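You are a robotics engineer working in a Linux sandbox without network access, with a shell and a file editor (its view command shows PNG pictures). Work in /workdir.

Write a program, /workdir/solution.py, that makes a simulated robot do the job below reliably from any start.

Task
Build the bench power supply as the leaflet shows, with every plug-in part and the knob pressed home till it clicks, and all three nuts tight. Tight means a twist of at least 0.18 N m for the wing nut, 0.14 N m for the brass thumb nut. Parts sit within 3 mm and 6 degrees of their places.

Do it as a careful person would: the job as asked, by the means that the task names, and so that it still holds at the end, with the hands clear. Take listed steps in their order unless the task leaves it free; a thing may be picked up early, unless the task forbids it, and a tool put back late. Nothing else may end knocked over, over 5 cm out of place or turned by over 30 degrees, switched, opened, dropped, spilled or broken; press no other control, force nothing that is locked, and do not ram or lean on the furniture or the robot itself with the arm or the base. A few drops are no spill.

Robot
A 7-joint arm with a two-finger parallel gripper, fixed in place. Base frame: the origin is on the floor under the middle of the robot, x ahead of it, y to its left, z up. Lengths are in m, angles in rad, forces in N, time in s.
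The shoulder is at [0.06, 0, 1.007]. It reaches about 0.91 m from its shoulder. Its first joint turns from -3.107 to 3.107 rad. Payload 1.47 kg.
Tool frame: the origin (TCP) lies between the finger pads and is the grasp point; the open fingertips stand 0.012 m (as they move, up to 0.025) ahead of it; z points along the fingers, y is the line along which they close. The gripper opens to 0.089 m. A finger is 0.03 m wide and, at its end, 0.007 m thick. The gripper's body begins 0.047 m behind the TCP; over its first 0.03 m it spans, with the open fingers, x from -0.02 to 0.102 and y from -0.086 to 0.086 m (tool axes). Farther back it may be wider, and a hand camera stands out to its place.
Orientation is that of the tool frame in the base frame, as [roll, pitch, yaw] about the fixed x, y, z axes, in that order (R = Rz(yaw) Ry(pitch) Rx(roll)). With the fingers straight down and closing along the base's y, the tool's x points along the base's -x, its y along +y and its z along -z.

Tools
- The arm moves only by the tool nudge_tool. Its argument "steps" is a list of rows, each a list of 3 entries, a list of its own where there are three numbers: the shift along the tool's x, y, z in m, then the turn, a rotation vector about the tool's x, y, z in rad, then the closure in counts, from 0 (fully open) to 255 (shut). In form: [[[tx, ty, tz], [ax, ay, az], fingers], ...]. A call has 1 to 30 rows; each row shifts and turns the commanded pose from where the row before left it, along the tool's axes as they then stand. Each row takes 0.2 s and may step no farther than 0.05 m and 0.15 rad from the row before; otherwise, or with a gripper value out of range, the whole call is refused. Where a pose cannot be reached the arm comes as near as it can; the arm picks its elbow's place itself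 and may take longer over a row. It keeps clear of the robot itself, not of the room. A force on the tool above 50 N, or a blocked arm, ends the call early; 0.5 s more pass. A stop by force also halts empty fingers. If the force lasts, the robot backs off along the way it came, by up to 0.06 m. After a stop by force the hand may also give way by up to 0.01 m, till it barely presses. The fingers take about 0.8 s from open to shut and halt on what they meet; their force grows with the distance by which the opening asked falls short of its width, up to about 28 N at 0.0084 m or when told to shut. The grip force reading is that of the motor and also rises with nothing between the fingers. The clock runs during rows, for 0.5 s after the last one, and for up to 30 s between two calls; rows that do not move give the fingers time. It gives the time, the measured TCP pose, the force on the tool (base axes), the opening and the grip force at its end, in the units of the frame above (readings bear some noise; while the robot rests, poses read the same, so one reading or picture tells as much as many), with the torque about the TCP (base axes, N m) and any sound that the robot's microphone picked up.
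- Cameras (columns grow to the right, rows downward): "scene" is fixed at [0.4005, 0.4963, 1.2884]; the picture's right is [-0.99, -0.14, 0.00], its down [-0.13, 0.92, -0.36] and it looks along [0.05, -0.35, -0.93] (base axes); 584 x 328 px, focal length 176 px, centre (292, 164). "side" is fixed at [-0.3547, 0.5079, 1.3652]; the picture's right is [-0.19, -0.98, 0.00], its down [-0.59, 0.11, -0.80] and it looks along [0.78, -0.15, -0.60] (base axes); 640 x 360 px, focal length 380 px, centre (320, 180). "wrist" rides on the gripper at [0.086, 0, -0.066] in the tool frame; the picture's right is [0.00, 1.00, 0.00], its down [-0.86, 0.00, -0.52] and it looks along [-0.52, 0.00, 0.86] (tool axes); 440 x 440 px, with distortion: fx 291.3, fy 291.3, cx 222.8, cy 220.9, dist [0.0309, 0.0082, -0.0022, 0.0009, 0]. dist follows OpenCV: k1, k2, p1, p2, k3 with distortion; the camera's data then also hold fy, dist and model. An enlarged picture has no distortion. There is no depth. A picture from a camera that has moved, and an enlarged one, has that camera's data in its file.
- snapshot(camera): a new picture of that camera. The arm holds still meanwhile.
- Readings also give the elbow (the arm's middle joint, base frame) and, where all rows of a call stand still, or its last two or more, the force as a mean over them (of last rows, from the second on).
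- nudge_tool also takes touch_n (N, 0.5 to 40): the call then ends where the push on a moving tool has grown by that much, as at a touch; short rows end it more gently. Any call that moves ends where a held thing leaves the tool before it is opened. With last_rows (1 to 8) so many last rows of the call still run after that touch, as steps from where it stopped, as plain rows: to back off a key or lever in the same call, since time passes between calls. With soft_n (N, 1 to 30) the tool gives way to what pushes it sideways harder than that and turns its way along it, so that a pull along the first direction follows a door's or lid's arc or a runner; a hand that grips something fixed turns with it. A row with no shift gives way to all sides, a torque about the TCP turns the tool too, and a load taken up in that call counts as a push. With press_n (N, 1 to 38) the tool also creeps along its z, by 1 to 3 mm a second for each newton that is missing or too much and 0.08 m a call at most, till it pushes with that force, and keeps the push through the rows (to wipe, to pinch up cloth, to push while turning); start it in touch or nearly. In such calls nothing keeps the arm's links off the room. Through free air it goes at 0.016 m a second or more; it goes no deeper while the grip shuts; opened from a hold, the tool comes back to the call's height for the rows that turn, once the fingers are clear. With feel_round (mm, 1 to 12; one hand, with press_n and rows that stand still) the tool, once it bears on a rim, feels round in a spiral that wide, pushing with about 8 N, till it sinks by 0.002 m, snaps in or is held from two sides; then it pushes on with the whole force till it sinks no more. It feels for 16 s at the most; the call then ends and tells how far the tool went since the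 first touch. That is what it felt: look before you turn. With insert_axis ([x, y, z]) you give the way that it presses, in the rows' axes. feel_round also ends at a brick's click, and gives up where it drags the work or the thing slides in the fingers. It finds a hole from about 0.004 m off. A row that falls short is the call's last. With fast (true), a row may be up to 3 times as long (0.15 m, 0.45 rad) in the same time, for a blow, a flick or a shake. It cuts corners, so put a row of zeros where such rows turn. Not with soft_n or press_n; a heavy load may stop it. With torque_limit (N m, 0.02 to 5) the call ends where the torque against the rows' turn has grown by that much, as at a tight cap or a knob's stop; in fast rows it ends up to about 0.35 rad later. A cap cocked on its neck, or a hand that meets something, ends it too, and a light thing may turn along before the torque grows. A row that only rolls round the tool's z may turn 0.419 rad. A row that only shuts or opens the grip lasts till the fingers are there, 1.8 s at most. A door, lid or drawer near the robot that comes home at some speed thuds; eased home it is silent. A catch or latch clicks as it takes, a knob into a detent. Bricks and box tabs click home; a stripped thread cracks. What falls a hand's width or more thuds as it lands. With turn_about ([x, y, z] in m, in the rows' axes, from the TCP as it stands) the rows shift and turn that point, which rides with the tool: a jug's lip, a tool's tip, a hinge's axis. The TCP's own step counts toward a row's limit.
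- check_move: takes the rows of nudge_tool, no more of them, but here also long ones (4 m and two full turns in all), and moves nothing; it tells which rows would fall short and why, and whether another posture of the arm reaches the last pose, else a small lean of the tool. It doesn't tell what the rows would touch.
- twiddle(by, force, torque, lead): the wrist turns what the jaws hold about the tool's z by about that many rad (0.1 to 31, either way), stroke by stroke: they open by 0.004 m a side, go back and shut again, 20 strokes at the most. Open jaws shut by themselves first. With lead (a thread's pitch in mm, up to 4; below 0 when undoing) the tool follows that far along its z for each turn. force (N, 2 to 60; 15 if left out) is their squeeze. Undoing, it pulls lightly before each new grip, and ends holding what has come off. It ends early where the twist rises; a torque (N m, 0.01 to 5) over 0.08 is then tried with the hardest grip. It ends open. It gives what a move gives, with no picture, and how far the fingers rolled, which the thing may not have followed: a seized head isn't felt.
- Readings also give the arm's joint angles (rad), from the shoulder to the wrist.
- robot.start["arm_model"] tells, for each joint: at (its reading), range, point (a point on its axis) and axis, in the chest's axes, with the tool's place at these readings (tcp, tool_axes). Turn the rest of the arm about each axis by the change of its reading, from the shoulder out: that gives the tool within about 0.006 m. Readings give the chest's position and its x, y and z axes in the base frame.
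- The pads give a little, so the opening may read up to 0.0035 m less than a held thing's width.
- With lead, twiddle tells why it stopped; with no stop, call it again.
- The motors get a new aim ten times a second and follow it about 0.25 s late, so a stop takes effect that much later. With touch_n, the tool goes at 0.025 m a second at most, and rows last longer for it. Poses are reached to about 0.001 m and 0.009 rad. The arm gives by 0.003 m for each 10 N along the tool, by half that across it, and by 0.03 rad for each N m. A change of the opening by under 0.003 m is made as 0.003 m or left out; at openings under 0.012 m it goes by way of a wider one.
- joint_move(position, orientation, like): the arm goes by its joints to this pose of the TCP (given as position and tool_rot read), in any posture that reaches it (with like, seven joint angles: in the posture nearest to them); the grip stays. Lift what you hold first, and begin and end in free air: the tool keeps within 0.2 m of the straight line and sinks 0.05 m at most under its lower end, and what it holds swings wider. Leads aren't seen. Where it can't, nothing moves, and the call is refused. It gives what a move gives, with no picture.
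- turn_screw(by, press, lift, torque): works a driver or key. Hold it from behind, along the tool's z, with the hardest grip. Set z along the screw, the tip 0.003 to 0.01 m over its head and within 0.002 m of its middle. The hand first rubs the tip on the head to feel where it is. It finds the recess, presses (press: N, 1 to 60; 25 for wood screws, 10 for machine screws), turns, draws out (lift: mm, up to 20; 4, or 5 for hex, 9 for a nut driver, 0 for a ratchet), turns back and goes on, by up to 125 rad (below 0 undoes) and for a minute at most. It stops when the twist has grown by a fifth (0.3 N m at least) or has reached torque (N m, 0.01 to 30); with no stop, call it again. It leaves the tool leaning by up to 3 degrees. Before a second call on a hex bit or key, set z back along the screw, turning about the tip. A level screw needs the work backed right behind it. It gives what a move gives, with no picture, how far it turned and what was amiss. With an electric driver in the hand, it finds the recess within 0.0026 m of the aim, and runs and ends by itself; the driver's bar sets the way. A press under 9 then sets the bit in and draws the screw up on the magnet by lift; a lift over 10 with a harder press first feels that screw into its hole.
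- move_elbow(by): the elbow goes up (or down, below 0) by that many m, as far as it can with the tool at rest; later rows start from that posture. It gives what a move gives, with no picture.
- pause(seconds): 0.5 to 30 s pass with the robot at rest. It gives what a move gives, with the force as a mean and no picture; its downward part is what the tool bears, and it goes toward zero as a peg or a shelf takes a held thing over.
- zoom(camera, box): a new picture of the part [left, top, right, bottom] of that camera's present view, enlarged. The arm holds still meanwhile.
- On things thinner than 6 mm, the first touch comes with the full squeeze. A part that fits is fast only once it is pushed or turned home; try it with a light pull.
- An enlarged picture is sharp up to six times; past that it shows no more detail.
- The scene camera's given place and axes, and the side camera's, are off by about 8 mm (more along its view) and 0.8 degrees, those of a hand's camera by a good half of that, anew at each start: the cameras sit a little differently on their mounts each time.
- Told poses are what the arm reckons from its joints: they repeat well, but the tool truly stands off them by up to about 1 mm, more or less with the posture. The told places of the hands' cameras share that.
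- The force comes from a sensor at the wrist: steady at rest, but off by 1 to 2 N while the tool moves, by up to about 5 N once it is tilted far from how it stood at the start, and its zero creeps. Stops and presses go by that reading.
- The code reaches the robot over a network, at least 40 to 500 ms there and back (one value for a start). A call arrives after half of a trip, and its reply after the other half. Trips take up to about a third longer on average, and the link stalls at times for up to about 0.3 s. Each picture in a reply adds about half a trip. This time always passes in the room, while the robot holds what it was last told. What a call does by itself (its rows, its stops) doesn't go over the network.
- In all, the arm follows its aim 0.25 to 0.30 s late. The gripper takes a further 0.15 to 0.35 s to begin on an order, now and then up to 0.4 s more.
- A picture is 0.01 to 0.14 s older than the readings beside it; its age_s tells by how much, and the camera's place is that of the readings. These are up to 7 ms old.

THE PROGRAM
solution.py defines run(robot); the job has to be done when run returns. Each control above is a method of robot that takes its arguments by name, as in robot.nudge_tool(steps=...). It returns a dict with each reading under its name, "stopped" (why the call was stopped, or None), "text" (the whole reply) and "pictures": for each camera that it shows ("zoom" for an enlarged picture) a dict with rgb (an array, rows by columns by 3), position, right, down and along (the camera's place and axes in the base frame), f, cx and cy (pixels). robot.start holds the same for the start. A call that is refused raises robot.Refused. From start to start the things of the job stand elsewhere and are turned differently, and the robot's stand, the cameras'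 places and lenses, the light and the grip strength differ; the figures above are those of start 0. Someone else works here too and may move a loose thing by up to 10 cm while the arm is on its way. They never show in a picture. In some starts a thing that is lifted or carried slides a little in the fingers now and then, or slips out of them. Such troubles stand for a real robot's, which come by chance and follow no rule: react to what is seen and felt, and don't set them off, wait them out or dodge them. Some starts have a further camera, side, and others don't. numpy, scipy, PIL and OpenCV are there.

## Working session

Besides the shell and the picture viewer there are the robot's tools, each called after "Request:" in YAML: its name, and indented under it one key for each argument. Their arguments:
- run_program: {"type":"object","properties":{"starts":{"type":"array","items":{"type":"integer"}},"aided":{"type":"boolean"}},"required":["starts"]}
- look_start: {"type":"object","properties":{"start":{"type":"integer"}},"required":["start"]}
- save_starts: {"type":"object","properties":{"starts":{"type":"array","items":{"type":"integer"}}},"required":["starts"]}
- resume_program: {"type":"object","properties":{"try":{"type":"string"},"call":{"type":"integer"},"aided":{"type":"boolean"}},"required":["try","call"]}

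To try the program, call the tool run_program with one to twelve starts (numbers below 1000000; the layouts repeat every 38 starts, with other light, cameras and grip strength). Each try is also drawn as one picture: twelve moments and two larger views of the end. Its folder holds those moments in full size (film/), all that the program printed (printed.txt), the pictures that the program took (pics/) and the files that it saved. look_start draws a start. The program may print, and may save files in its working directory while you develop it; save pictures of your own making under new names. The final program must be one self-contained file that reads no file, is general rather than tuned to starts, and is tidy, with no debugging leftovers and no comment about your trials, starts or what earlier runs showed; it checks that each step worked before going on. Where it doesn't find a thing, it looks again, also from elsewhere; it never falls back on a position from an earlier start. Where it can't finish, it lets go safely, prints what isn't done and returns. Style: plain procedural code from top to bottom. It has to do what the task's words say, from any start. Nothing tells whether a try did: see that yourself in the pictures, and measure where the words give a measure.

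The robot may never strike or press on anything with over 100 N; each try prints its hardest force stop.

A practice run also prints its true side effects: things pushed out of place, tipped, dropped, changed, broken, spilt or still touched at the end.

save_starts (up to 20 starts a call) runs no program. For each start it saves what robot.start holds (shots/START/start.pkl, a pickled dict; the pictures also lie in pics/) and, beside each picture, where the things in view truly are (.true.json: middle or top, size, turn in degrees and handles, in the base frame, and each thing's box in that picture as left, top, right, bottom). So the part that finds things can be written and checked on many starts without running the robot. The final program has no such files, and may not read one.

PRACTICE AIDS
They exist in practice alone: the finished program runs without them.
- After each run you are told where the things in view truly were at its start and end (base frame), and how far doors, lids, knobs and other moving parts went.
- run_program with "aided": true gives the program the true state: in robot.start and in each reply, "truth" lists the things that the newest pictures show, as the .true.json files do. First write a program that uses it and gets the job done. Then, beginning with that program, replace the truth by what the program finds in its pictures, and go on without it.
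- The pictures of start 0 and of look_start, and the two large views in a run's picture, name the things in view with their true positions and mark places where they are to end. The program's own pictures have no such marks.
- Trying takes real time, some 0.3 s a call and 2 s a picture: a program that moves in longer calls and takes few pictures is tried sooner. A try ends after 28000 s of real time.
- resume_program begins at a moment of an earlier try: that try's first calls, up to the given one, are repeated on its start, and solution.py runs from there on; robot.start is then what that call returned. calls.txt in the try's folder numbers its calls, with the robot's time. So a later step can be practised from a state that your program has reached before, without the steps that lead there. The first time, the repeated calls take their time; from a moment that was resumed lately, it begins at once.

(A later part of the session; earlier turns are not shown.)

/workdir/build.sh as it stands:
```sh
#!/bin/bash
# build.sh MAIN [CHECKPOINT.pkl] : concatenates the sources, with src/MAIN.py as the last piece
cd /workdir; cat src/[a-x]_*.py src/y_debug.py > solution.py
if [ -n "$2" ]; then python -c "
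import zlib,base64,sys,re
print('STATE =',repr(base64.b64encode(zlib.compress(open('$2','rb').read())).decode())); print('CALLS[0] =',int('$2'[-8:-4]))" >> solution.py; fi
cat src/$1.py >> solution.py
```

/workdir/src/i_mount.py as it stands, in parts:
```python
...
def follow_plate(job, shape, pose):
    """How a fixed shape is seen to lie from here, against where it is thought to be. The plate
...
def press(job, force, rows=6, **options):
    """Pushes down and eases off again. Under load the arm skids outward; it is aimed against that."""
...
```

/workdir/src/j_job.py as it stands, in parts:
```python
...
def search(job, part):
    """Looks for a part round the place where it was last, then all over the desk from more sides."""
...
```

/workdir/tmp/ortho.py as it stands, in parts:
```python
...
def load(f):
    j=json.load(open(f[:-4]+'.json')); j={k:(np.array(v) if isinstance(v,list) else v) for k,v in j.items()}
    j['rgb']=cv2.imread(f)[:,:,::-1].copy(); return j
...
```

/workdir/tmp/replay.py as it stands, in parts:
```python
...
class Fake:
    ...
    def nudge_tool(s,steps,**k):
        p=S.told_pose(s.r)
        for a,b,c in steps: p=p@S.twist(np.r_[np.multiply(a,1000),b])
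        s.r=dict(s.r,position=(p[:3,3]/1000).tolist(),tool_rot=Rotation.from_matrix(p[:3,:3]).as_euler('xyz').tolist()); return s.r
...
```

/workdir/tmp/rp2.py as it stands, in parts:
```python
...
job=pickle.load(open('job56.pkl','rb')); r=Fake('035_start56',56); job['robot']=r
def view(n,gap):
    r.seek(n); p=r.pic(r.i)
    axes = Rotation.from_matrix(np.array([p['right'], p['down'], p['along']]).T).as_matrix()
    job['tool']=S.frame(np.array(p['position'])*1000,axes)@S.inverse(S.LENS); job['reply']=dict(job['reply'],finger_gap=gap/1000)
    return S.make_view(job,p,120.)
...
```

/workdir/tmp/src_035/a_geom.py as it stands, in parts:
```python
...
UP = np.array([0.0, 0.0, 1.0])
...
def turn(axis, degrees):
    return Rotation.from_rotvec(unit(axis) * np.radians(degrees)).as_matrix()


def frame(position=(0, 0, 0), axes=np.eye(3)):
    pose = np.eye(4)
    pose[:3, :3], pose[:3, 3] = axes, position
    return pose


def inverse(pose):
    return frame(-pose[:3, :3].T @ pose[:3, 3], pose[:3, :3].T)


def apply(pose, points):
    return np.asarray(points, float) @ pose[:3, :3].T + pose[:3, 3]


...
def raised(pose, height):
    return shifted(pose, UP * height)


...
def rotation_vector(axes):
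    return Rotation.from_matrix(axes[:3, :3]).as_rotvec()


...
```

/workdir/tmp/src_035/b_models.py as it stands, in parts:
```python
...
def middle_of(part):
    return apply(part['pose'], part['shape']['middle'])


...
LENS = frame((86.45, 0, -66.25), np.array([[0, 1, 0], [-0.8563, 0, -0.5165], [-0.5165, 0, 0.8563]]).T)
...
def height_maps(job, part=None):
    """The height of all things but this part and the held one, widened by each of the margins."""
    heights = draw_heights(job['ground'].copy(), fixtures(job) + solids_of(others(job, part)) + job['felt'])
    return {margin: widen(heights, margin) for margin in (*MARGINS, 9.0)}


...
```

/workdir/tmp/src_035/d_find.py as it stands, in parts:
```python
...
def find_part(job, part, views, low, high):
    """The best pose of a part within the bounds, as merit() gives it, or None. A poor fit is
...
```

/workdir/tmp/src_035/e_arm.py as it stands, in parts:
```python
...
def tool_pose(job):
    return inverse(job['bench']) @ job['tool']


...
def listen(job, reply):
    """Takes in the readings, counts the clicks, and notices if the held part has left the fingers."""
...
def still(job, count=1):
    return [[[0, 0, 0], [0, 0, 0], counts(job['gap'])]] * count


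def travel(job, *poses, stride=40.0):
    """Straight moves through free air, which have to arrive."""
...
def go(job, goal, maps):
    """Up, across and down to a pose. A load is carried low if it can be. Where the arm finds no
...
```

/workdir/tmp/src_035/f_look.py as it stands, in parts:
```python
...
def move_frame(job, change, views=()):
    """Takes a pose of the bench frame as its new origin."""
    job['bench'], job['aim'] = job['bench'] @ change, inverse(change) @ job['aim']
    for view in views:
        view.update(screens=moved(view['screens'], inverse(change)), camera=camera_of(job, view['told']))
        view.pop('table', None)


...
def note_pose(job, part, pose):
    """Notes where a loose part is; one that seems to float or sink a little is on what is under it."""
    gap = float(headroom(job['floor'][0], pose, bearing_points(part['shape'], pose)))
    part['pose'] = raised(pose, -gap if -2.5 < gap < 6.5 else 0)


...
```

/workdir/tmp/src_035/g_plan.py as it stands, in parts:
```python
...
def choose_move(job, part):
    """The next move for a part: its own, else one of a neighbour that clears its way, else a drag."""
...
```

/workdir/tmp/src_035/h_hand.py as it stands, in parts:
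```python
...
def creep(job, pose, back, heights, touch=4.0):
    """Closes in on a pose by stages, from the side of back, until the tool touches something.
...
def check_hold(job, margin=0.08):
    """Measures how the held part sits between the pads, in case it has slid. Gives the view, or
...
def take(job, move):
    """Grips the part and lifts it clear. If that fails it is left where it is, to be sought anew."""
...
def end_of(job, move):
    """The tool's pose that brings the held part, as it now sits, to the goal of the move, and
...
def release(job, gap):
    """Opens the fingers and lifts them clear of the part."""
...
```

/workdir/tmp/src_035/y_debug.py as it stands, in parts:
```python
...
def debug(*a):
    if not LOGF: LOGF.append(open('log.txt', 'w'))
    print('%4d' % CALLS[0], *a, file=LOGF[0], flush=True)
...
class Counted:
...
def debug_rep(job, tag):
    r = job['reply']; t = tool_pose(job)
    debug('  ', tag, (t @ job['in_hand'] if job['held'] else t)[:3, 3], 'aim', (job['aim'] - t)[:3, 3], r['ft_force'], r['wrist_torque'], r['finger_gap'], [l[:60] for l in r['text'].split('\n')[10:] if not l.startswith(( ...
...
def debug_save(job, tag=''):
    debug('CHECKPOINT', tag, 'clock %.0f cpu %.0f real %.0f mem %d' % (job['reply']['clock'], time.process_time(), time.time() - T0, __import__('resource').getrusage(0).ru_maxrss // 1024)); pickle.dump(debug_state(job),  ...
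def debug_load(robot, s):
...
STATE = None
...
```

```bash
cd /workdir/tmp && cat > rp3.py <<'E'
exec(open('rp2.py').read().split('for n in (971')[0])
np.set_printoptions(precision=3)
print(job['mount'], np.degrees(S.rotation_vector(job['mount'])))
def aimed(n,z):
    v=view(n,20); ray=v['camera'][:3,:3]@np.r_[(np.array([219.5,219.5])-v['centre'])/v['f'],1]; e=v['camera'][:3,3]
    print(n,'aimed at',e+ray*(z-e[2])/ray[2],'tool',S.tool_pose(job)[:3,3],'tilt',S.tool_pose(job)[:2,2])
for n,z in ((956,17.5),(958,17.5),(964,17.5),(987,17.5),(989,17.5),(995,17.5),(1016,18),(1018,18),(1024,18),(1046,6.5),(1048,6.5),(1054,6.5),(1060,76),(1074,76),(1087,76),(1110,6.5),(1112,6.5),(1118,6.5),(1124,76)): aimed(n,z)
E
python rp3.py
```

```text
[[ 1.    -0.002  0.005  3.738]
 [ 0.002  1.     0.001  7.309]
 [-0.005 -0.001  1.    -1.57 ]
 [ 0.     0.     0.     1.   ]] [-0.034  0.274  0.133]
956 aimed at [244.317 183.649  17.5  ] tool [244.851 183.829 130.413] tilt [0.002 0.001]
958 aimed at [244.743 183.597  17.5  ] tool [244.681 184.095  82.534] tilt [0.002 0.001]
964 aimed at [244.176 184.858  17.5  ] tool [244.855 184.927  35.345] tilt [0.002 0.001]
987 aimed at [155.562 108.739  17.5  ] tool [155.215 109.301 128.461] tilt [ 0.001 -0.   ]
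989 aimed at [155.039 109.367  17.5  ] tool [154.734 109.658  80.476] tilt [ 0.001 -0.   ]
995 aimed at [154.87  108.665  17.5  ] tool [155.522 109.162  33.661] tilt [ 0.001 -0.002]
1016 aimed at [ 9.485  1.6   18.   ] tool [ -1.786   1.29  127.606] tilt [-0.     0.003]
1018 aimed at [-1.197  1.714 18.   ] tool [-1.765  1.719 79.718] tilt [-0.     0.003]
1024 aimed at [-29.727   5.429  18.   ] tool [-0.895  2.126 32.796] tilt [0.001 0.   ]
1046 aimed at [382.656 135.902   6.5  ] tool [382.381 136.253 121.688] tilt [ 0.001 -0.001]
1048 aimed at [382.301 135.588   6.5  ] tool [383.179 135.94   73.971] tilt [ 0.001 -0.001]
1054 aimed at [383.314 137.879   6.5  ] tool [384.241 138.259  26.13 ] tilt [ 0.001 -0.001]
1060 aimed at [-76.131 102.108  76.   ] tool [-77.234 102.283  95.284] tilt [-0.003  0.   ]
1074 aimed at [-75.729 101.961  76.   ] tool [-77.349 102.181  95.757] tilt [ 0.002 -0.001]
1087 aimed at [-75.492 101.526  76.   ] tool [-77.344 102.05   94.831] tilt [0.    0.005]
1110 aimed at [-146.914   16.826    6.5  ] tool [-145.819   17.45   122.147] tilt [ 0.003 -0.005]
1112 aimed at [-147.017   17.424    6.5  ] tool [-145.93    17.107   74.274] tilt [ 0.003 -0.004]
1118 aimed at [-148.056   19.132    6.5  ] tool [-146.972   18.546   26.654] tilt [ 0.001 -0.001]
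1124 aimed at [-75.81  102.755  76.   ] tool [-77.149 103.998  95.908] tilt [ 0.013 -0.007]
```

```bash
cd /workdir && cat src/z_exp.py; sed -n 1,60p src/i_mount.py | grep -n debug; sed -n 60,110p src/i_mount.py
```

```text
def run(robot):
    robot = Counted(robot)
    job = new_job(robot)
    find_bench(job); calibrate(job); survey(job); debug_save(job, 'survey')
    knob = job['parts'][19]
    if middle_of(knob)[1] > 265:
        axes = turn((1, 0, 0), 20) @ turn(UP, 90) @ DOWN
        corner = np.array([15.5 * np.sign(axes[1, 0]), 0, tip_depth(0) - 1])
        def at(x, y, z): return frame((x, y, z), axes) @ frame(-corner)
        job['gap'] = 0.0
        for x, y in ((-365, 296), (-365, 304), (-270, 296), (-270, 304)):
            go(job, at(x, y, 135), height_maps(job))
            short, touched = creep(job, at(x, y, 40), UP, (65, 0), 2.0)
            debug('DOWN', x, y, touched, apply(tool_pose(job), corner))
            if not touched:
                short, touched = creep(job, at(x, 312, 40), np.array([0, -1., 0]), (0,), 2.0)
                debug('SIDE', x, y, touched, apply(tool_pose(job), corner))
                travel(job, at(x, 283, 40), stride=8.0)
                travel(job, at(x, 283, 135), stride=10.0)
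            else:
                travel(job, at(x, y, 135), stride=10.0)
    else:
        for part in job['parts'][14:16]:
            fit(job, part)
    finish(job)
28:    debug('  local', np.round(apply(error, middle) - middle, 2), np.round(np.degrees(rotation_vector(error)), 2), round(confirmed), round(length))
29:    debug_shot('local', view, shape, found, screens)
43:    debug_rep(job, 'press %s %s' % (force, options))
45:    debug_rep(job, 'ease')
        depth = max(slack, drop + min(slack, 2.5))
        if depth < short < entry + 0.5:
            short, _ = creep(job, end, UP, (drop or -2.5,), 8.0)
        if depth < short < entry + 3.5:
            press(job, 9, feel_round=2.0 + attempt)
        *aside, short = (tool_pose(job) - end)[:3, 3]
        debug('  in', attempt, round(short, 2), 'drop', drop, np.round(aside, 2))
        if (short <= depth or job['clicks'] > clicks) and np.linalg.norm(aside) < 5:
            return
        creep(job, raised(job['aim'], max(first + 4 - short, 3)), -UP, (0,), 12.0)
        if job['slid'] and attempt:
            break
    raise Setback(f'the {part["name"]} does not go into its place')


def put_in_holder(job, move):
    lower_in(job, move, 6.0, 1.8)
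    release(job, move['gaps'][1])
    move['part']['pose'][2, 3] = move['pose'][2, 3]


def mount(job, move):
    """Brings the held part onto its stud or into its socket; a plug is pressed home at once."""
    part, clicks = move['part'], job['clicks']
    if part['fixing'] == 'screw':
        lower_in(job, dict(move, pose=raised(move['pose'], -2.5)), 2.5, 1.7)
        if (move['pose'] - tool_pose(job) @ job['in_hand'])[2, 3] > 5.5 and not job['slid']:
            raise Setback(f'the {part["name"]} slid down its stud and caught no thread')
    else:
        lower_in(job, move, part['entry'], part['shape']['slack'] if part['fixing'] == 'plug' else 2.5)
    for options in (dict(soft_n=3), dict(feel_round=2.0)):
        if part['fixing'] == 'plug' and move['drop'] == 0 and job['clicks'] == clicks:
            press(job, 23, **options)
    release(job, move['gaps'][1])
    part.update(placed=True, done=part['fixing'] == 'plug' and job['clicks'] > clicks)
    part['pose'] = seated_pose(job, part, part['pose'], part['fixing'] == 'screw')


def seated_pose(job, part, pose, keep_height=False):
    """The part's pose on its seat that is nearest to this pose."""
    seat = job['board'] @ part['seat']
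    if keep_height:
        seat[2, 3] = pose[2, 3]
    if part['shape']['spins'] and part['shape']['symmetry']:
        return seat @ frame(axes=turn(UP, np.degrees(np.arctan2(pose[1, 0], pose[0, 0]))))
    return max(spun(part['shape'], seat), key=lambda like: like[:3, 0] @ pose[:3, 0])


def stand_over(job, part, height, gap, yaws):
    """Brings the fingers, pointing down and this far apart, over the part's axis, turned to it by
    one of the yaws; gives the tool's pose with their tips at the height on the part."""
```

```bash
cd /workdir && cat > tmp/weights.py <<'E'
import glob,re,collections
import numpy as np
W=collections.defaultdict(list)
F=lambda l: np.array(eval(re.findall(r'\[(-?[\d.]+, -?[\d.]+, -?[\d.]+)\]',l)[0]))
for f in sorted(glob.glob('/workdir/runs/03[0-9]_start*/log.txt')):
    L=open(f).read().split('\n')
    for i,l in enumerate(L):
        m=re.search(r' ref ([a-z ]+?) c\-?\d',l)
        if m and 'creep 0' in L[i+1]:
            j=i-1
            while 'creep' in L[j-1] or ' grip' in L[j-1]: j-=1
            if 'creep' in L[j]:
                W[m.group(1)].append((F(L[j])[2]-F(L[i+1])[2],f.split('/')[-2],l.split()[0]))
for k,v in W.items():
    a=np.array([x[0] for x in v]); print(k,len(a),np.round(np.percentile(a,[0,5,50,95,100]),1),[(round(x[0],1),x[1],x[2]) for x in v if x[0]>np.median(a)+1.5][:5])
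E
python tmp/weights.py
```

```text
rubber pad 50 [-0.4 -0.2  0.2  0.6  0.7] []
transformer 44 [3.2 3.3 3.6 4.  4.1] []
clamp disc 47 [0.  0.2 0.7 1.2 1.3] []
wing nut 136 [-0.5 -0.1  0.2  0.5  0.7] []
capacitor 204 [-0.3  0.1  0.4  0.8  1.1] []
rectifier 107 [0.  0.1 0.5 0.9 1.1] []
terminal block 121 [-0.3 -0.1  0.3  0.7  0.8] []
regulator card 51 [0.  0.  0.4 0.7 1.1] []
orange relay 101 [-0.3  0.2  0.5  0.8  1.3] []
white relay 107 [-0.2  0.1  0.5  0.8  1.2] []
purple relay 108 [-1.2 -0.1  0.5  0.8  1. ] []
yellow fuse 121 [-0.6 -0.2  0.1  0.5  0.8] []
red fuse 114 [-0.3 -0.2  0.2  0.6  0.6] []
spacer 101 [-0.4 -0.1  0.2  0.5  0.7] []
thumb nut 114 [-0.1  0.1  0.4  0.7  1.2] []
knob 49 [-0.6 -0.2  0.2  0.5  0.7] []
meter panel 40 [0.3 0.5 0.8 1.1 1.2] []
```

```bash
cd /workdir && cat > tmp/mkstate.py <<'E'
exec(open('/workdir/tmp/rp2.py').read().split('for n in (971')[0])
e=S.frame((-0.34,0.71,0))@S.frame((-79,102,0),S.turn(S.UP,-0.23))@S.frame((79,-102,0))
S.move_frame(job,e)
vs=[view(1046,26.8),view(1048,26.8)]
f=S.find_part(job,nut,vs,S.middle_of(nut)[:2]-35,S.middle_of(nut)[:2]+35); S.note_pose(job,nut,f['pose']); print(nut['pose'][:3,3])
job['aim']=S.tool_pose(job); job['gap']=26.8
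s = {k: v for k, v in job.items() if k not in ('robot', 'move', 'parts', 'held', 'sockets', 'holders', 'ground', 'skyline', 'floor', 'lens', 'reply', 'likeness')}
s['lens'] = dict({k: v for k, v in job['lens'].items() if k in ('f', 'cx', 'cy')}, rgb=np.zeros((440, 1), 'u1'))
s['reply'] = {k: v for k, v in job['reply'].items() if k != 'pictures'}
s['parts'] = [{k: p[k] for k in p if k not in ('shape', 'seat', 'entry', 'fixing')} for p in job['parts']]
for p in s['parts'][:17]: p['placed']=True
s['held']=None; s['move']=None
pickle.dump(s,open('/workdir/tmp/c0986.pkl','wb'))
E
cd tmp && python mkstate.py && cd .. && cp src/z_exp.py tmp/z_exp_old.py && cat > src/z_exp.py <<'E'


PLAIN_LOOK = look


def look(job, *a):
    before = tool_pose(job)
    view = PLAIN_LOOK(job, *a)
    debug('   LOOK camera-told', (tool_pose(job) - before)[:3, 3], 'turn', np.degrees(rotation_vector(inverse(job['tool'] @ LENS) @ view['told'])), 'aim', (job['aim'] - tool_pose(job))[:3, 3], 'tool', tool_pose(job)[:3, 3])
    return view


def run(robot):
    robot = Counted(robot)
    job = debug_load(robot, STATE)
    listen(job, robot.nudge_tool(steps=still(job, 2)))
    part = job['parts'][17]
    look(job)
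    job['aim'] = tool_pose(job)
    try:
        move = choose_move(job, part)
        take(job, move)
        move = dict(move, pose=raised(move['pose'], -2.5))
        for attempt in range(3):
            go(job, raised(move['pose'] @ inverse(job['in_hand']), 2.5 + 12), height_maps(job))
            check_hold(job)
            end, drop = end_of(job, move)
            end = follow_plate(job, job['sockets'], job['board']) @ end
            travel(job, raised(end, 10.5))
            debug_rep(job, 'hover')
            short, _ = creep(job, end, UP, (6.5, 4.5, -2.5))
            debug_rep(job, 'touch %.2f' % short)
            if attempt == 1:
                short, _ = creep(job, end, UP, (-2.5,), 8.0)
                press(job, 9, feel_round=2.0)
            low = job['aim']
            for k in range(5):
                travel(job, raised(job['aim'], 1.0))
                debug_rep(job, 'up %d' % (k + 1))
            look(job, apply(tool_pose(job) @ job['in_hand'], part['shape']['middle']), 30)
            if job['reply']['ft_force'][2] < -2.0:
                travel(job, low, stride=1.5)
                debug_rep(job, 'back')
                release(job, 26.8)
                break
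        debug_save(job, 'end')
    except Exception:
        import traceback
        debug('CRASH', traceback.format_exc())
E
./build.sh z_exp tmp/c0986.pkl
```

```text
[385.59 137.24   0.05]
```

Request:
resume_program:
  try: "035_start56"
  call: 986

```text
start 56: the program ran to its end; ended at 1787 s after 28 calls; force stops 0; side effects: none; picture: runs/037_start56/film.png
truly, at the start (base frame, m): red rubber pad middle [0.549, 0.42, 0.762], turned -90.0 degrees; copper ring transformer middle [0.459, 0.42, 0.765], turned -90.0 degrees; steel clamp disc middle [0.369, 0.42, 0.764], turned -90.0 degrees; white spacer middle [0.447, -0.077, 0.768], turned -60.0 degrees; white spacer middle [0.522, -0.166, 0.768], turned -93.0 degrees; black meter panel middle [0.339, 0.08, 0.77], turned -90.0 degrees; wing nut middle [0.553, 0.277, 0.757], turned 165.0 degrees; orange plug-in relay middle [0.463, -0.183, 0.761], turned -86.0 degrees; white plug-in relay middle [0.439, -0.222, 0.761], turned 99.0 degrees; purple plug-in relay middle [0.482, -0.138, 0.761], turned 133.0 degrees; red blade fuse middle [0.496, 0.352, 0.756], turned 17.0 degrees; yellow blade fuse middle [0.385, 0.174, 0.756], turned -62.0 degrees; finned rectifier middle [0.44, 0.341, 0.765], turned -10.0 degrees; green regulator card middle [0.469, -0.265, 0.782], turned -90.0 degrees; green terminal block middle [0.336, -0.245, 0.757], turned 42.0 degrees; blue can capacitor middle [0.28, -0.239, 0.759], turned 155.0 degrees
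truly, at the end (base frame, m): red rubber pad middle [0.549, 0.177, 0.764], turned -90.0 degrees; copper ring transformer middle [0.549, 0.177, 0.78], turned -88.0 degrees; steel clamp disc middle [0.549, 0.177, 0.797], turned -94.0 degrees; white spacer middle [0.44, 0.006, 0.78], turned -48.0 degrees; white spacer middle [0.44, 0.155, 0.78], turned -92.0 degrees; black meter panel middle [0.44, 0.08, 0.807], turned -91.0 degrees; wing nut middle [0.549, 0.177, 0.808], turned -140.0 degrees; orange plug-in relay middle [0.498, 0.093, 0.786], turned -90.0 degrees; white plug-in relay middle [0.497, 0.054, 0.786], turned -90.0 degrees; purple plug-in relay middle [0.497, 0.017, 0.786], turned -90.0 degrees; red blade fuse middle [0.484, 0.189, 0.779], turned -90.0 degrees; yellow blade fuse middle [0.484, 0.142, 0.779], turned -90.0 degrees; finned rectifier middle [0.556, 0.11, 0.783], turned -90.0 degrees; green regulator card middle [0.545, -0.034, 0.795], turned -90.0 degrees; green terminal block middle [0.471, -0.035, 0.78], turned -91.0 degrees; blue can capacitor middle [0.555, 0.016, 0.784], turned 128.0 degrees
```

```bash
cd /workdir; ls runs | tail -3; sed -E 's/\[ +/[/g; s/ +\]/]/g; s/ +/ /g' runs/037_start56/log.txt | cut -c1-230
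```

```text
035_start85
035_start86
037_start56
 988 LOOK camera-told [-1.44 1.58 -0.6] turn [-0.05 -0.05 -0.08] aim [0.03 -0.13 -0.06] tool [383.35 137.21 74.03]
 990 creep 14.84999999999999 [0.4 -0.6 0.73] [-0.1 -0.02 0.] [0.7, -0.3, 1.4] None
 991 creep 3 [0.2 -1.21 -0.22] [-0.1 -0.02 0.] [0.6, 0.1, 1.5] None
 992 creep 0 [0.4 -1.1 -0.62] [-0.1 -0.02 0.] [0.6, 0.0, 1.7] None
 993 grip 19.8 19.099999999999998 27.9 [0.7, -0.1, 1.8] short -0.62 False
 994 LOOK camera-told [-1.33 1.29 -0.4] turn [-0.03 0.03 -0.02] aim [0.83 -1.13 0.82] tool [384.77 137.53 26.43]
 994 ref thumb nut c0.00 e0.93 [385.4 137.48 7.27] up [-0. 0. 1.] [-1.13 -0. -1.12] [-0. 0. -0.] 
 995 creep 0 [0.8 0.04 -0.32] [-0.1 -0.02 0.] [0.6, 0.2, 1.1] None
1000 LOOK camera-told [-1.53 0.94 -0.26] turn [0.02 0.01 -0.13] aim [1.85 -1.12 0.97] tool [-76.91 101.1 95.67]
1000 held thumb nut c0.00 e0.97 [-76.41 101.11 76.43] up [-0. -0. 1.] [0.07 0.06 0.08] [0.01 0. -0.] 
1001 LOOK camera-told [-0. 0.1 0.1] turn [0.02 0.01 -0.12] aim [1.85 -1.22 0.87] tool [-76.91 101.2 95.77]
1001 local [-0.11 0.08 0.27] [-0. -0. 0.02] 492 557
1002 hover [-74.74 99.63 66.99] aim [0.18 0.35 0.26] [0.8, 0.2, 1.3] [-0.06, 0.11, 0.03] 0.0191 []
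1003 creep 6.5 [-0.08 -0.25 -0.86] [-0. 0.19 0.08] [0.6, 0.2, 1.2] None
1004 creep 4.5 [-0.18 -0.45 -0.26] [-0. 0.19 0.08] [0.6, 0.1, 1.3] None
1005 creep -2.5 [-0.17 -1.25 4.34] [-0.12 0.19 0.08] [0.3, -0.1, 1.2] stopped in row 4: the for
1005 touch 1.84 [-74.73 98.67 58.59] aim [0.17 1.25 0.] [0.3, -0.1, 1.2] [-0.05, 0.16, 0.04] 0.0187 ['stopped in row 4: the force on the tool changed by as much a']
1006 up 1 [-74.76 98.68 58.59] aim [0.27 0.48 1.] [-1.1, 1.8, -0.8] [0.04, 0.24, 0.04] 0.0187 []
1007 up 2 [-74.76 98.68 58.59] aim [0.28 0.48 0.48] [-0.3, 2.3, -3.5] [0.04, 0.21, 0.04] 0.0187 []
1008 up 3 [-74.76 98.67 58.69] aim [0.28 0.48 0.48] [0.7, 2.8, -5.8] [0.03, 0.18, 0.05] 0.0187 []
1009 up 4 [-74.71 98.62 58.69] aim [0.28 0.48 0.48] [-1.7, 0.9, -9.0] [0.0, 0.18, 0.05] 0.0187 []
1010 up 5 [-74.46 99.33 59.89] aim [-0.02 -0.12 0.28] [1.1, 1.3, -11.0] [0.01, 0.14, 0.05] 0.0187 []
1011 LOOK camera-told [-1.63 1.51 -0.3] turn [-0.05 0.02 -0.02] aim [1.61 -1.63 0.58] tool [-76.65 100.83 85.33]
1012 back [-74.68 98.67 58.99] aim [0.28 0.48 -0.4] [-2.6, -0.1, -8.6] [-0.04, 0.13, 0.05] 0.0184 []
1014 CHECKPOINT end clock 1787 cpu 5 real 3123 mem 157
```

```bash
cd /workdir/tmp && cat > drift.py <<'E'
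import glob,re,json,os,sys,numpy as np
from scipy.spatial.transform import Rotation
np.set_printoptions(suppress=True,precision=1,linewidth=220)
LENS=np.array([86.45,0,-66.25]); out={}
for d in sorted(glob.glob('/workdir/runs/03[34]_start*')):
    L=open(d+'/calls_full.txt').read().split('\n'); rows=[]; last=None
    pics=[f for n,f in sorted((int(os.path.basename(f).split('_')[0]),f) for f in glob.glob(d+'/pics/*_zoom.json'))]; k=0
    for h,t in zip(L[::2],L[1::2]):
        if h.split()[1]=='zoom':
            p=json.load(open(pics[k])); k+=1
            if last: rows.append(np.r_[last[0],np.array(p['position'])*1000-last[1]-last[2]@LENS,last[1]])
            last=None
        else:
            m=re.search(r'clock: ([\d.]+).*position: (\[.*?\]).*?tool_rot: (\[.*?\])',t.split('chest')[0])
            if m: last=(float(m.group(1)),np.array(eval(m.group(2)))*1000,Rotation.from_euler('xyz',eval(m.group(3))).as_matrix())
    r=np.array(rows); out[d]=r
    print(d[-11:],*[np.median(c[:,1:4],0) for c in np.array_split(r,8)],'step sd',np.diff(r[:,1:4],axis=0).std(0).round(2))
import pickle; pickle.dump(out,open('drift.pkl','wb'))
E
python drift.py
```

```text
033_start59 [ 0.7 -0.1  0.6] [0.8 0.  0.7] [ 0.7 -0.   0.6] [ 0.6 -0.   0.6] [ 0.7 -0.1  0.6] [0.7 0.1 0.8] [ 0.6 -0.1  0.7] [0.6 0.  0.6] step sd [0.3 0.3 0.3]
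033_start60 [0.5 0.4 0.6] [0.5 0.4 0.6] [0.6 0.5 0.7] [0.5 0.4 0.7] [0.4 0.4 0.7] [0.4 0.5 0.6] [0.5 0.5 0.7] [0.5 0.4 0.7] step sd [0.2 0.2 0.3]
033_start61 [0.5 0.8 0.9] [0.6 0.7 0.9] [0.6 0.7 0.9] [0.6 0.8 0.9] [0.5 0.6 0.8] [0.6 0.6 0.8] [0.6 0.7 0.8] [0.6 0.7 0.8] step sd [0.2 0.3 0.3]
033_start62 [-0.6  0.4  0.7] [-0.7  0.3  0.7] [-0.7  0.3  0.8] [-0.7  0.3  0.7] [-0.7  0.3  0.8] [-0.8  0.3  0.7] [-0.8  0.3  0.8] [-0.8  0.3  0.7] step sd [0.3 0.2 0.3]
033_start63 [0.2 0.6 0.6] [0.2 0.6 0.6] [0.2 0.6 0.6] [0.2 0.7 0.6] [0.2 0.6 0.6] [0.2 0.6 0.6] [0.2 0.7 0.7] [0.1 0.6 0.7] step sd [0.2 0.3 0.2]
033_start64 [-0.  1.  1.] [-0.2  0.9  1. ] [-0.1  1.   0.9] [-0.1  1.   1.1] [-0.1  1.   1. ] [-0.1  1.   0.9] [0.  1.1 1. ] [0.  0.9 0.9] step sd [0.2 0.3 0.4]
033_start65 [-1.1 -0.7 -0.8] [-0.9 -1.1 -0.6] [-0.8 -0.9 -0.5] [-1.5 -0.6 -0.6] [-0.8  0.1 -0.5] [-0.9 -0.3 -0.6] [-0.2  0.  -0.7] [-1.5 -0.2 -0.6] step sd [0.6 0.6 0.4]
033_start66 [ 0.1 -0.6  0.7] [ 0.1 -0.7  0.6] [-0.  -0.7  0.7] [ 0.1 -0.6  0.6] [ 0.1 -0.6  0.7] [ 0.1 -0.5  0.6] [ 0.2 -0.7  0.7] [ 0.1 -0.7  0.6] step sd [0.2 0.2 0.3]
033_start70 [ 0.1 -1.   0.8] [-0.  -0.9  0.9] [-0.  -0.9  0.8] [ 0.  -0.9  0.9] [-0.1 -0.9  0.8] [-0.  -1.   0.9] [ 0.  -0.9  0.9] [ 0.  -0.9  0.9] step sd [0.2 0.2 0.3]
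033_start72 [0.3 0.7 0.7] [0.3 0.6 0.6] [0.3 0.7 0.6] [0.3 0.7 0.7] [0.4 0.7 0.7] [0.4 0.7 0.7] [0.3 0.6 0.7] [0.3 0.7 0.7] step sd [0.2 0.3 0.2]
033_start75 [-0.5 -0.8  0.8] [-0.5 -0.8  0.9] [-0.5 -0.7  0.9] [-0.4 -0.7  1. ] [-0.4 -0.9  0.9] [-0.5 -0.8  0.8] [-0.4 -0.8  0.9] [-0.5 -0.7  0.8] step sd [0.3 0.3 0.3]
033_start96 [-0.4 -0.7  0.2] [-0.3 -0.7  0.2] [-0.2 -0.5  0.2] [-0.3 -0.7  0.3] [-0.5 -0.7  0.3] [-0.4 -0.5  0.2] [-0.5 -0.6  0.3] [-0.3 -0.6  0.3] step sd [0.3 0.3 0.3]
34_start113 [-0.9  0.4  1. ] [-1.   0.5  0.9] [-0.9  0.5  1. ] [-0.9  0.5  1. ] [-1.   0.5  1.1] [-1.   0.5  1.1] [-0.8  0.5  1. ] [-0.9  0.5  0.9] step sd [0.3 0.3 0.3]
034_start38 [-0.3  0.7  0.7] [-0.4  0.8  0.7] [-0.3  0.8  0.8] [-0.3  0.6  0.8] [-0.3  0.7  0.7] [-0.3  0.8  0.8] [-0.3  0.7  0.8] [-0.3  0.7  0.7] step sd [0.2 0.3 0.3]
034_start39 [-0.8 -0.5  0.9] [-0.9 -0.5  1. ] [-1.  -0.6  1. ] [-0.8 -0.5  1.1] [-0.9 -0.5  1. ] [-0.8 -0.5  1.1] [-0.9 -0.5  0.9] [-0.9 -0.5  0.9] step sd [0.3 0.3 0.3]
034_start40 [0.9 0.1 0.8] [0.8 0.1 0.9] [0.8 0.1 0.8] [1.  0.1 1. ] [0.9 0.1 1. ] [0.9 0.1 0.9] [1.  0.  0.9] [1.  0.1 0.9] step sd [0.4 0.3 0.4]
034_start41 [0.4 0.8 0.7] [0.3 0.8 0.7] [0.4 0.8 0.7] [0.3 0.7 0.9] [0.4 0.6 0.9] [0.3 0.8 0.9] [0.3 0.7 0.8] [0.3 0.8 0.8] step sd [0.3 0.3 0.4]
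034_start42 [0.6 0.3 0.6] [0.7 0.5 0.7] [0.6 0.4 0.7] [0.6 0.5 0.8] [0.7 0.4 0.7] [0.6 0.3 0.8] [0.7 0.4 0.8] [0.6 0.4 0.7] step sd [0.3 0.3 0.3]
034_start43 [0.6 0.7 0.9] [0.6 0.5 0.9] [0.6 0.6 0.8] [0.7 0.6 0.8] [0.6 0.6 0.9] [0.6 0.5 0.8] [0.6 0.5 0.8] [0.5 0.6 0.8] step sd [0.3 0.3 0.3]
034_start45 [-0.3  0.9  0.8] [-0.4  0.9  0.9] [-0.5  0.8  0.8] [-0.4  0.9  0.9] [-0.4  0.9  0.9] [-0.4  0.8  0.8] [-0.4  0.9  0.8] [-0.4  0.8  0.8] step sd [0.2 0.2 0.2]
034_start49 [ 0.5 -0.5  0.6] [ 0.5 -0.5  0.7] [ 0.4 -0.6  0.7] [ 0.5 -0.6  0.7] [ 0.4 -0.6  0.6] [ 0.4 -0.6  0.7] [ 0.4 -0.5  0.7] [ 0.4 -0.6  0.7] step sd [0.3 0.3 0.4]
034_start50 [-0.7  0.   0.5] [-0.7  0.1  0.7] [-0.7  0.1  0.7] [-0.7  0.1  0.6] [-0.5  0.1  0.6] [-0.7  0.   0.7] [-0.7  0.   0.6] [-0.6  0.2  0.7] step sd [0.2 0.2 0.3]
034_start51 [-0.3  0.8  0.9] [-0.4  0.8  0.8] [-0.3  0.8  0.8] [-0.4  0.8  0.8] [-0.4  0.8  0.8] [-0.4  0.8  0.9] [-0.4  0.9  0.8] [-0.4  0.8  0.8] step sd [0.2 0.3 0.3]
034_start99 [-0.9 -0.   0.9] [-1.   0.1  0.9] [-1.   0.1  0.9] [-0.9  0.1  0.9] [-1.   0.1  0.9] [-0.9 -0.1  0.8] [-1.   0.1  0.8] [-1.   0.   0.8] step sd [0.3 0.3 0.3]
```

```bash
cd /workdir/tmp && python - <<'E'
import pickle,numpy as np
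np.set_printoptions(suppress=True,precision=1,linewidth=220)
r=pickle.load(open('drift.pkl','rb'))['/workdir/runs/033_start65']
for x in r[:64]: print(int(x[0]),x[1:4],x[4:].round(0),end=' | \n' if 1 else '')
E
```

```text
5 [-0.9 -0.5 -0.9] [ 401.  139. 1167.] | 
7 [-1.  -0.1 -1.4] [397. 309. 946.] | 
10 [ 0.1 -1.1 -0.4] [364. 401. 932.] | 
11 [-0.7 -1.3 -0.6] [426. 396. 947.] | 
15 [-0.7  0.4 -0.9] [347. 320. 930.] | 
17 [-1.6  0.  -0.8] [486. 330. 946.] | 
18 [-1.6  0.7 -0.3] [486. 268. 931.] | 
24 [-1.1 -0.5 -1. ] [ 248.  434. 1071.] | 
26 [-0.2 -0.5 -1. ] [  64.  483. 1055.] | 
30 [-1.1  0.2 -1.4] [ 425.  179. 1062.] | 
32 [-0.6 -0.8 -1.1] [ 302.  325. 1065.] | 
36 [-1.1 -0.1 -0.9] [ 598.  -63. 1053.] | 
38 [-1.1 -0.9 -0.8] [ 575.  126. 1072.] | 
72 [-1.5 -0.7 -0.5] [234. 614. 877.] | 
74 [-1.4 -0.8 -0.5] [233. 614. 829.] | 
82 [-1.4 -0.9 -0.7] [232. 615. 782.] | 
88 [-1.7 -0.6 -0.7] [403. 441. 842.] | 
100 [-1.9 -0.8 -0.8] [403. 442. 824.] | 
105 [-1.3 -0.9 -1.2] [168. 551. 871.] | 
106 [-1.3 -0.9 -0.3] [169. 551. 823.] | 
116 [-1.3 -1.2 -0.4] [169. 551. 776.] | 
123 [-1.  -1.1 -0.8] [403. 441. 846.] | 
135 [-0.7 -1.2 -0.7] [402. 442. 847.] | 
139 [-1.  -0.9 -0.4] [105. 488. 877.] | 
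141 [-1.  -1.  -0.3] [105. 488. 830.] | 
150 [-1.  -1.3 -0.7] [105. 487. 782.] | 
157 [-1.2 -0.9 -0.6] [403. 442. 842.] | 
167 [-0.9 -1.  -0.9] [403. 442. 859.] | 
173 [ 0.  -0.3 -0.6] [190. 377. 874.] | 
175 [ 0.  -0.2 -0.6] [189. 378. 825.] | 
183 [ 0.1 -0.3 -0.4] [188. 377. 777.] | 
191 [-2.1 -0.1  0.1] [158. 402. 801.] | 
202 [-0.9 -1.1 -0.8] [138. 406. 882.] | 
204 [-0.9 -1.1 -0.7] [138. 406. 834.] | 
213 [-0.5 -1.1 -0.8] [137. 405. 787.] | 
219 [-0.6 -1.2 -0.7] [403. 442. 856.] | 
230 [-0.4 -1.2 -0.5] [404. 442. 857.] | 
346 [-0.9 -1.  -0.8] [403. 442. 885.] | 
350 [-0.8 -1.5 -0.1] [524.  10. 877.] | 
352 [-0.9 -1.7  0. ] [524.  11. 830.] | 
360 [-0.8 -1.5 -0.1] [523.  10. 782.] | 
369 [-0.9  0.7 -0.5] [497.  14. 801.] | 
381 [-0.4 -1.  -0.3] [495.  32. 886.] | 
382 [-0.7 -1.  -0.7] [495.  32. 839.] | 
391 [-0.9 -1.  -0.9] [494.  33. 792.] | 
398 [-0.8 -1.2 -0.6] [491. 365. 827.] | 
417 [ 0.  -0.8 -0.6] [640. -48. 875.] | 
418 [ 0.1 -0.7 -0.5] [639. -47. 826.] | 
427 [ 0.1 -0.6 -0.6] [631. -43. 781.] | 
434 [-1.3  0.4 -0.6] [509.  21. 805.] | 
446 [ 0.1 -1.2 -0.5] [495.  33. 886.] | 
447 [-0.1 -0.8 -0.5] [496.  33. 839.] | 
456 [-0.2 -0.9 -1. ] [495.  33. 792.] | 
463 [-0.4 -0.8 -0.8] [522. 334. 828.] | 
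484 [-1.  -0.9 -0.2] [300. 514. 882.] | 
486 [-0.9 -1.1 -0.5] [301. 514. 835.] | 
497 [-0.9 -0.7 -0.7] [301. 514. 788.] | 
503 [-1.3 -1.  -0.6] [220. 370. 805.] | 
514 [-1.  -1.2  0.2] [224. 379. 878.] | 
515 [-1.3 -1.5  0.1] [225. 379. 830.] | 
525 [-1.2 -1.7  0.2] [224. 380. 783.] | 
533 [-0.8  0.4 -0.6] [153. 524. 801.] | 
547 [-1.5 -0.1 -0.4] [154. 541. 888.] | 
548 [-1.8  0.1 -0.7] [155. 541. 841.] | 
```

```bash
cd /workdir/tmp && sed -i 's/@LENS,last\[1\]\])/@LENS,last[1],last[2].ravel()])/; s/03\[34\]_start/03[0-4]_start/; s/^    print(d\[-11.*$//' drift.py && python drift.py && python - <<'E'
import pickle,numpy as np
np.set_printoptions(suppress=True,precision=1,linewidth=220)
def fit(r,w=0.1):
    A=np.vstack([np.c_[np.eye(3),x[7:].reshape(3,3)] for x in r]+[np.c_[np.zeros((3,3)),np.eye(3)*w]]); y=np.r_[r[:,1:4].ravel(),0,0,0]
    return np.linalg.lstsq(A,y,rcond=None)[0]
def res(r,s): return (r[:,1:4]-s[:3]-r[:,7:].reshape(-1,3,3)@s[3:])
for d,r in pickle.load(open('drift.pkl','rb')).items():
    if len(r)<30: continue
    s=fit(r); a=fit(r[:7],0.3); b=fit(r[:13],0.3)
    if np.abs(s[3:]).max()>0.3 or d[-1] in '25': print(d[-11:],s[:3],s[3:],'rms %.2f'%res(r,s).std(),'| first7',a[3:],'%.2f'%np.sqrt((res(r,a)**2).mean()),'| first13',b[3:],'%.2f'%np.sqrt((res(r,b)**2).mean()),'| const %.2f'%np.sqrt(((r[:,1:4]-r[0,1:4])**2).mean()))
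E
```

```text
030_start22 [0.6 0.6 0.8] [0.  0.  0.1] rms 0.22 | first7 [-0.1 -0.2 -0.5] 0.44 | first13 [-0.  -0.1 -0.1] 0.26 | const 0.28
030_start25 [-0.7 -0.7  0.9] [-0.  0.  0.] rms 0.20 | first7 [-0.1 -0.   0.1] 0.22 | first13 [-0.1  0.   0.2] 0.22 | const 0.23
031_start32 [0.9 0.4 1. ] [-0. -0.  0.] rms 0.24 | first7 [-0.3  0.   0.2] 0.27 | first13 [-0.1 -0.2 -0.2] 0.29 | const 0.25
031_start35 [0.5 0.8 0.9] [-0.  0. -0.] rms 0.19 | first7 [0.1 0.  0. ] 0.21 | first13 [0.1 0.  0. ] 0.20 | const 0.26
032_start32 [1.  0.3 1.1] [-0.  -0.1  0.2] rms 0.31 | first7 [ 0.2 -0.4  0.9] 0.42 | first13 [ 0.1 -0.5  0.6] 0.39 | const 0.33
033_start62 [-0.7  0.3  0.8] [-0.   0.   0.1] rms 0.19 | first7 [ 0.   0.1 -0.1] 0.20 | first13 [0.1 0.  0. ] 0.20 | const 0.26
033_start65 [-0.8 -0.2  0.8] [-0.8 -0.   1.4] rms 0.18 | first7 [-0.8 -0.1  1.4] 0.22 | first13 [-0.8 -0.   1.4] 0.22 | const 0.58
033_start72 [0.3 0.7 0.7] [-0.  0.  0.] rms 0.17 | first7 [-0.1 -0.  -0. ] 0.18 | first13 [-0.1  0.  -0. ] 0.18 | const 0.20
033_start75 [-0.5 -0.8  0.9] [-0.   0.   0.1] rms 0.22 | first7 [ 0.2  0.2 -0. ] 0.30 | first13 [0.1 0.2 0.1] 0.24 | const 0.24
033_start96 [-0.3 -0.6  0.6] [-0.2  0.   0.4] rms 0.20 | first7 [-0.2  0.2 -0.3] 0.29 | first13 [-0.3  0.2 -0.1] 0.27 | const 0.37
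034_start42 [0.6 0.4 0.8] [-0.1  0.   0. ] rms 0.20 | first7 [-0.3  0.1  0.2] 0.25 | first13 [-0.3  0.  -0.1] 0.24 | const 0.42
034_start45 [-0.4  0.9  0.9] [-0.   0.   0.1] rms 0.17 | first7 [-0.1 -0.  -0. ] 0.20 | first13 [-0.1  0.   0.1] 0.20 | const 0.26
```

```bash
cd /workdir && python - <<'E'
import cv2,numpy as np,glob,os,json,pickle
rows=[]
for run in ('035_start56','035_start67'):
    fs=[(n,f) for n,f in sorted((int(os.path.basename(f).split('_')[0]),f) for f in glob.glob(f'runs/{run}/pics/*_zoom.png'))]
    k=[i for i,(n,f) in enumerate(fs) if json.load(open(f[:-3]+'json'))['position'][2]<0.86 and i>20][0]
    ims=[]
    for n,f in fs[k-2:k+3]:
        im=cv2.resize(cv2.imread(f),(300,300)); cv2.putText(im,str(n),(2,14),0,0.5,(0,255,255),1); ims.append(im); print(run,n,json.load(open(f[:-3]+'json'))['position'])
    rows.append(np.hstack(ims))
cv2.imwrite('tmp/t.png',np.vstack(rows))
s=pickle.load(open('shots/56/start.pkl','rb')); print(s['tool_rot'])
E
grep -h -E "(ref|held|SLID) rubber" runs/03[34]_start*/log.txt | sed -E 's/\[ +/[/g; s/ +\]/]/g; s/ +/ /g' | cut -c1-120 | awk '{print $2,$6}' | sort | uniq -c | tr '\n' ';'
```

```text
035_start56 57 [0.6384, 0.4327, 0.9422]
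035_start56 59 [0.638, 0.432, 0.8947]
035_start56 67 [0.6364, 0.4413, 0.848]
035_start56 74 [0.6379, 0.1998, 0.9077]
035_start56 75 [0.6379, 0.1998, 0.9078]
035_start67 55 [0.6352, 0.3254, 0.9416]
035_start67 57 [0.6351, 0.3267, 0.894]
035_start67 64 [0.6336, 0.3277, 0.8465]
035_start67 71 [0.6344, 0.0792, 0.9056]
035_start67 72 [0.6345, 0.0792, 0.9058]
[3.142, 0.0, -3.141]
      1 SLID e0.47;      1 SLID e0.56;      2 held e0.86;      2 held e0.89;      3 held e0.90;      5 held e0.91;      7 held e0.92;      3 held e0.93;      2 held e0.94;      2 held e0.95;      1 ref e0.71;      1 ref e0.72;      2 ref e0.74;      2 ref e0.75;      1 ref e0.76;      3 ref e0.77;      4 ref e0.79;      2 ref e0.80;      3 ref e0.81;      2 ref e0.82;      2 ref e0.83;      1 ref e0.84;      2 ref e0.85;      2 ref e0.87;
```

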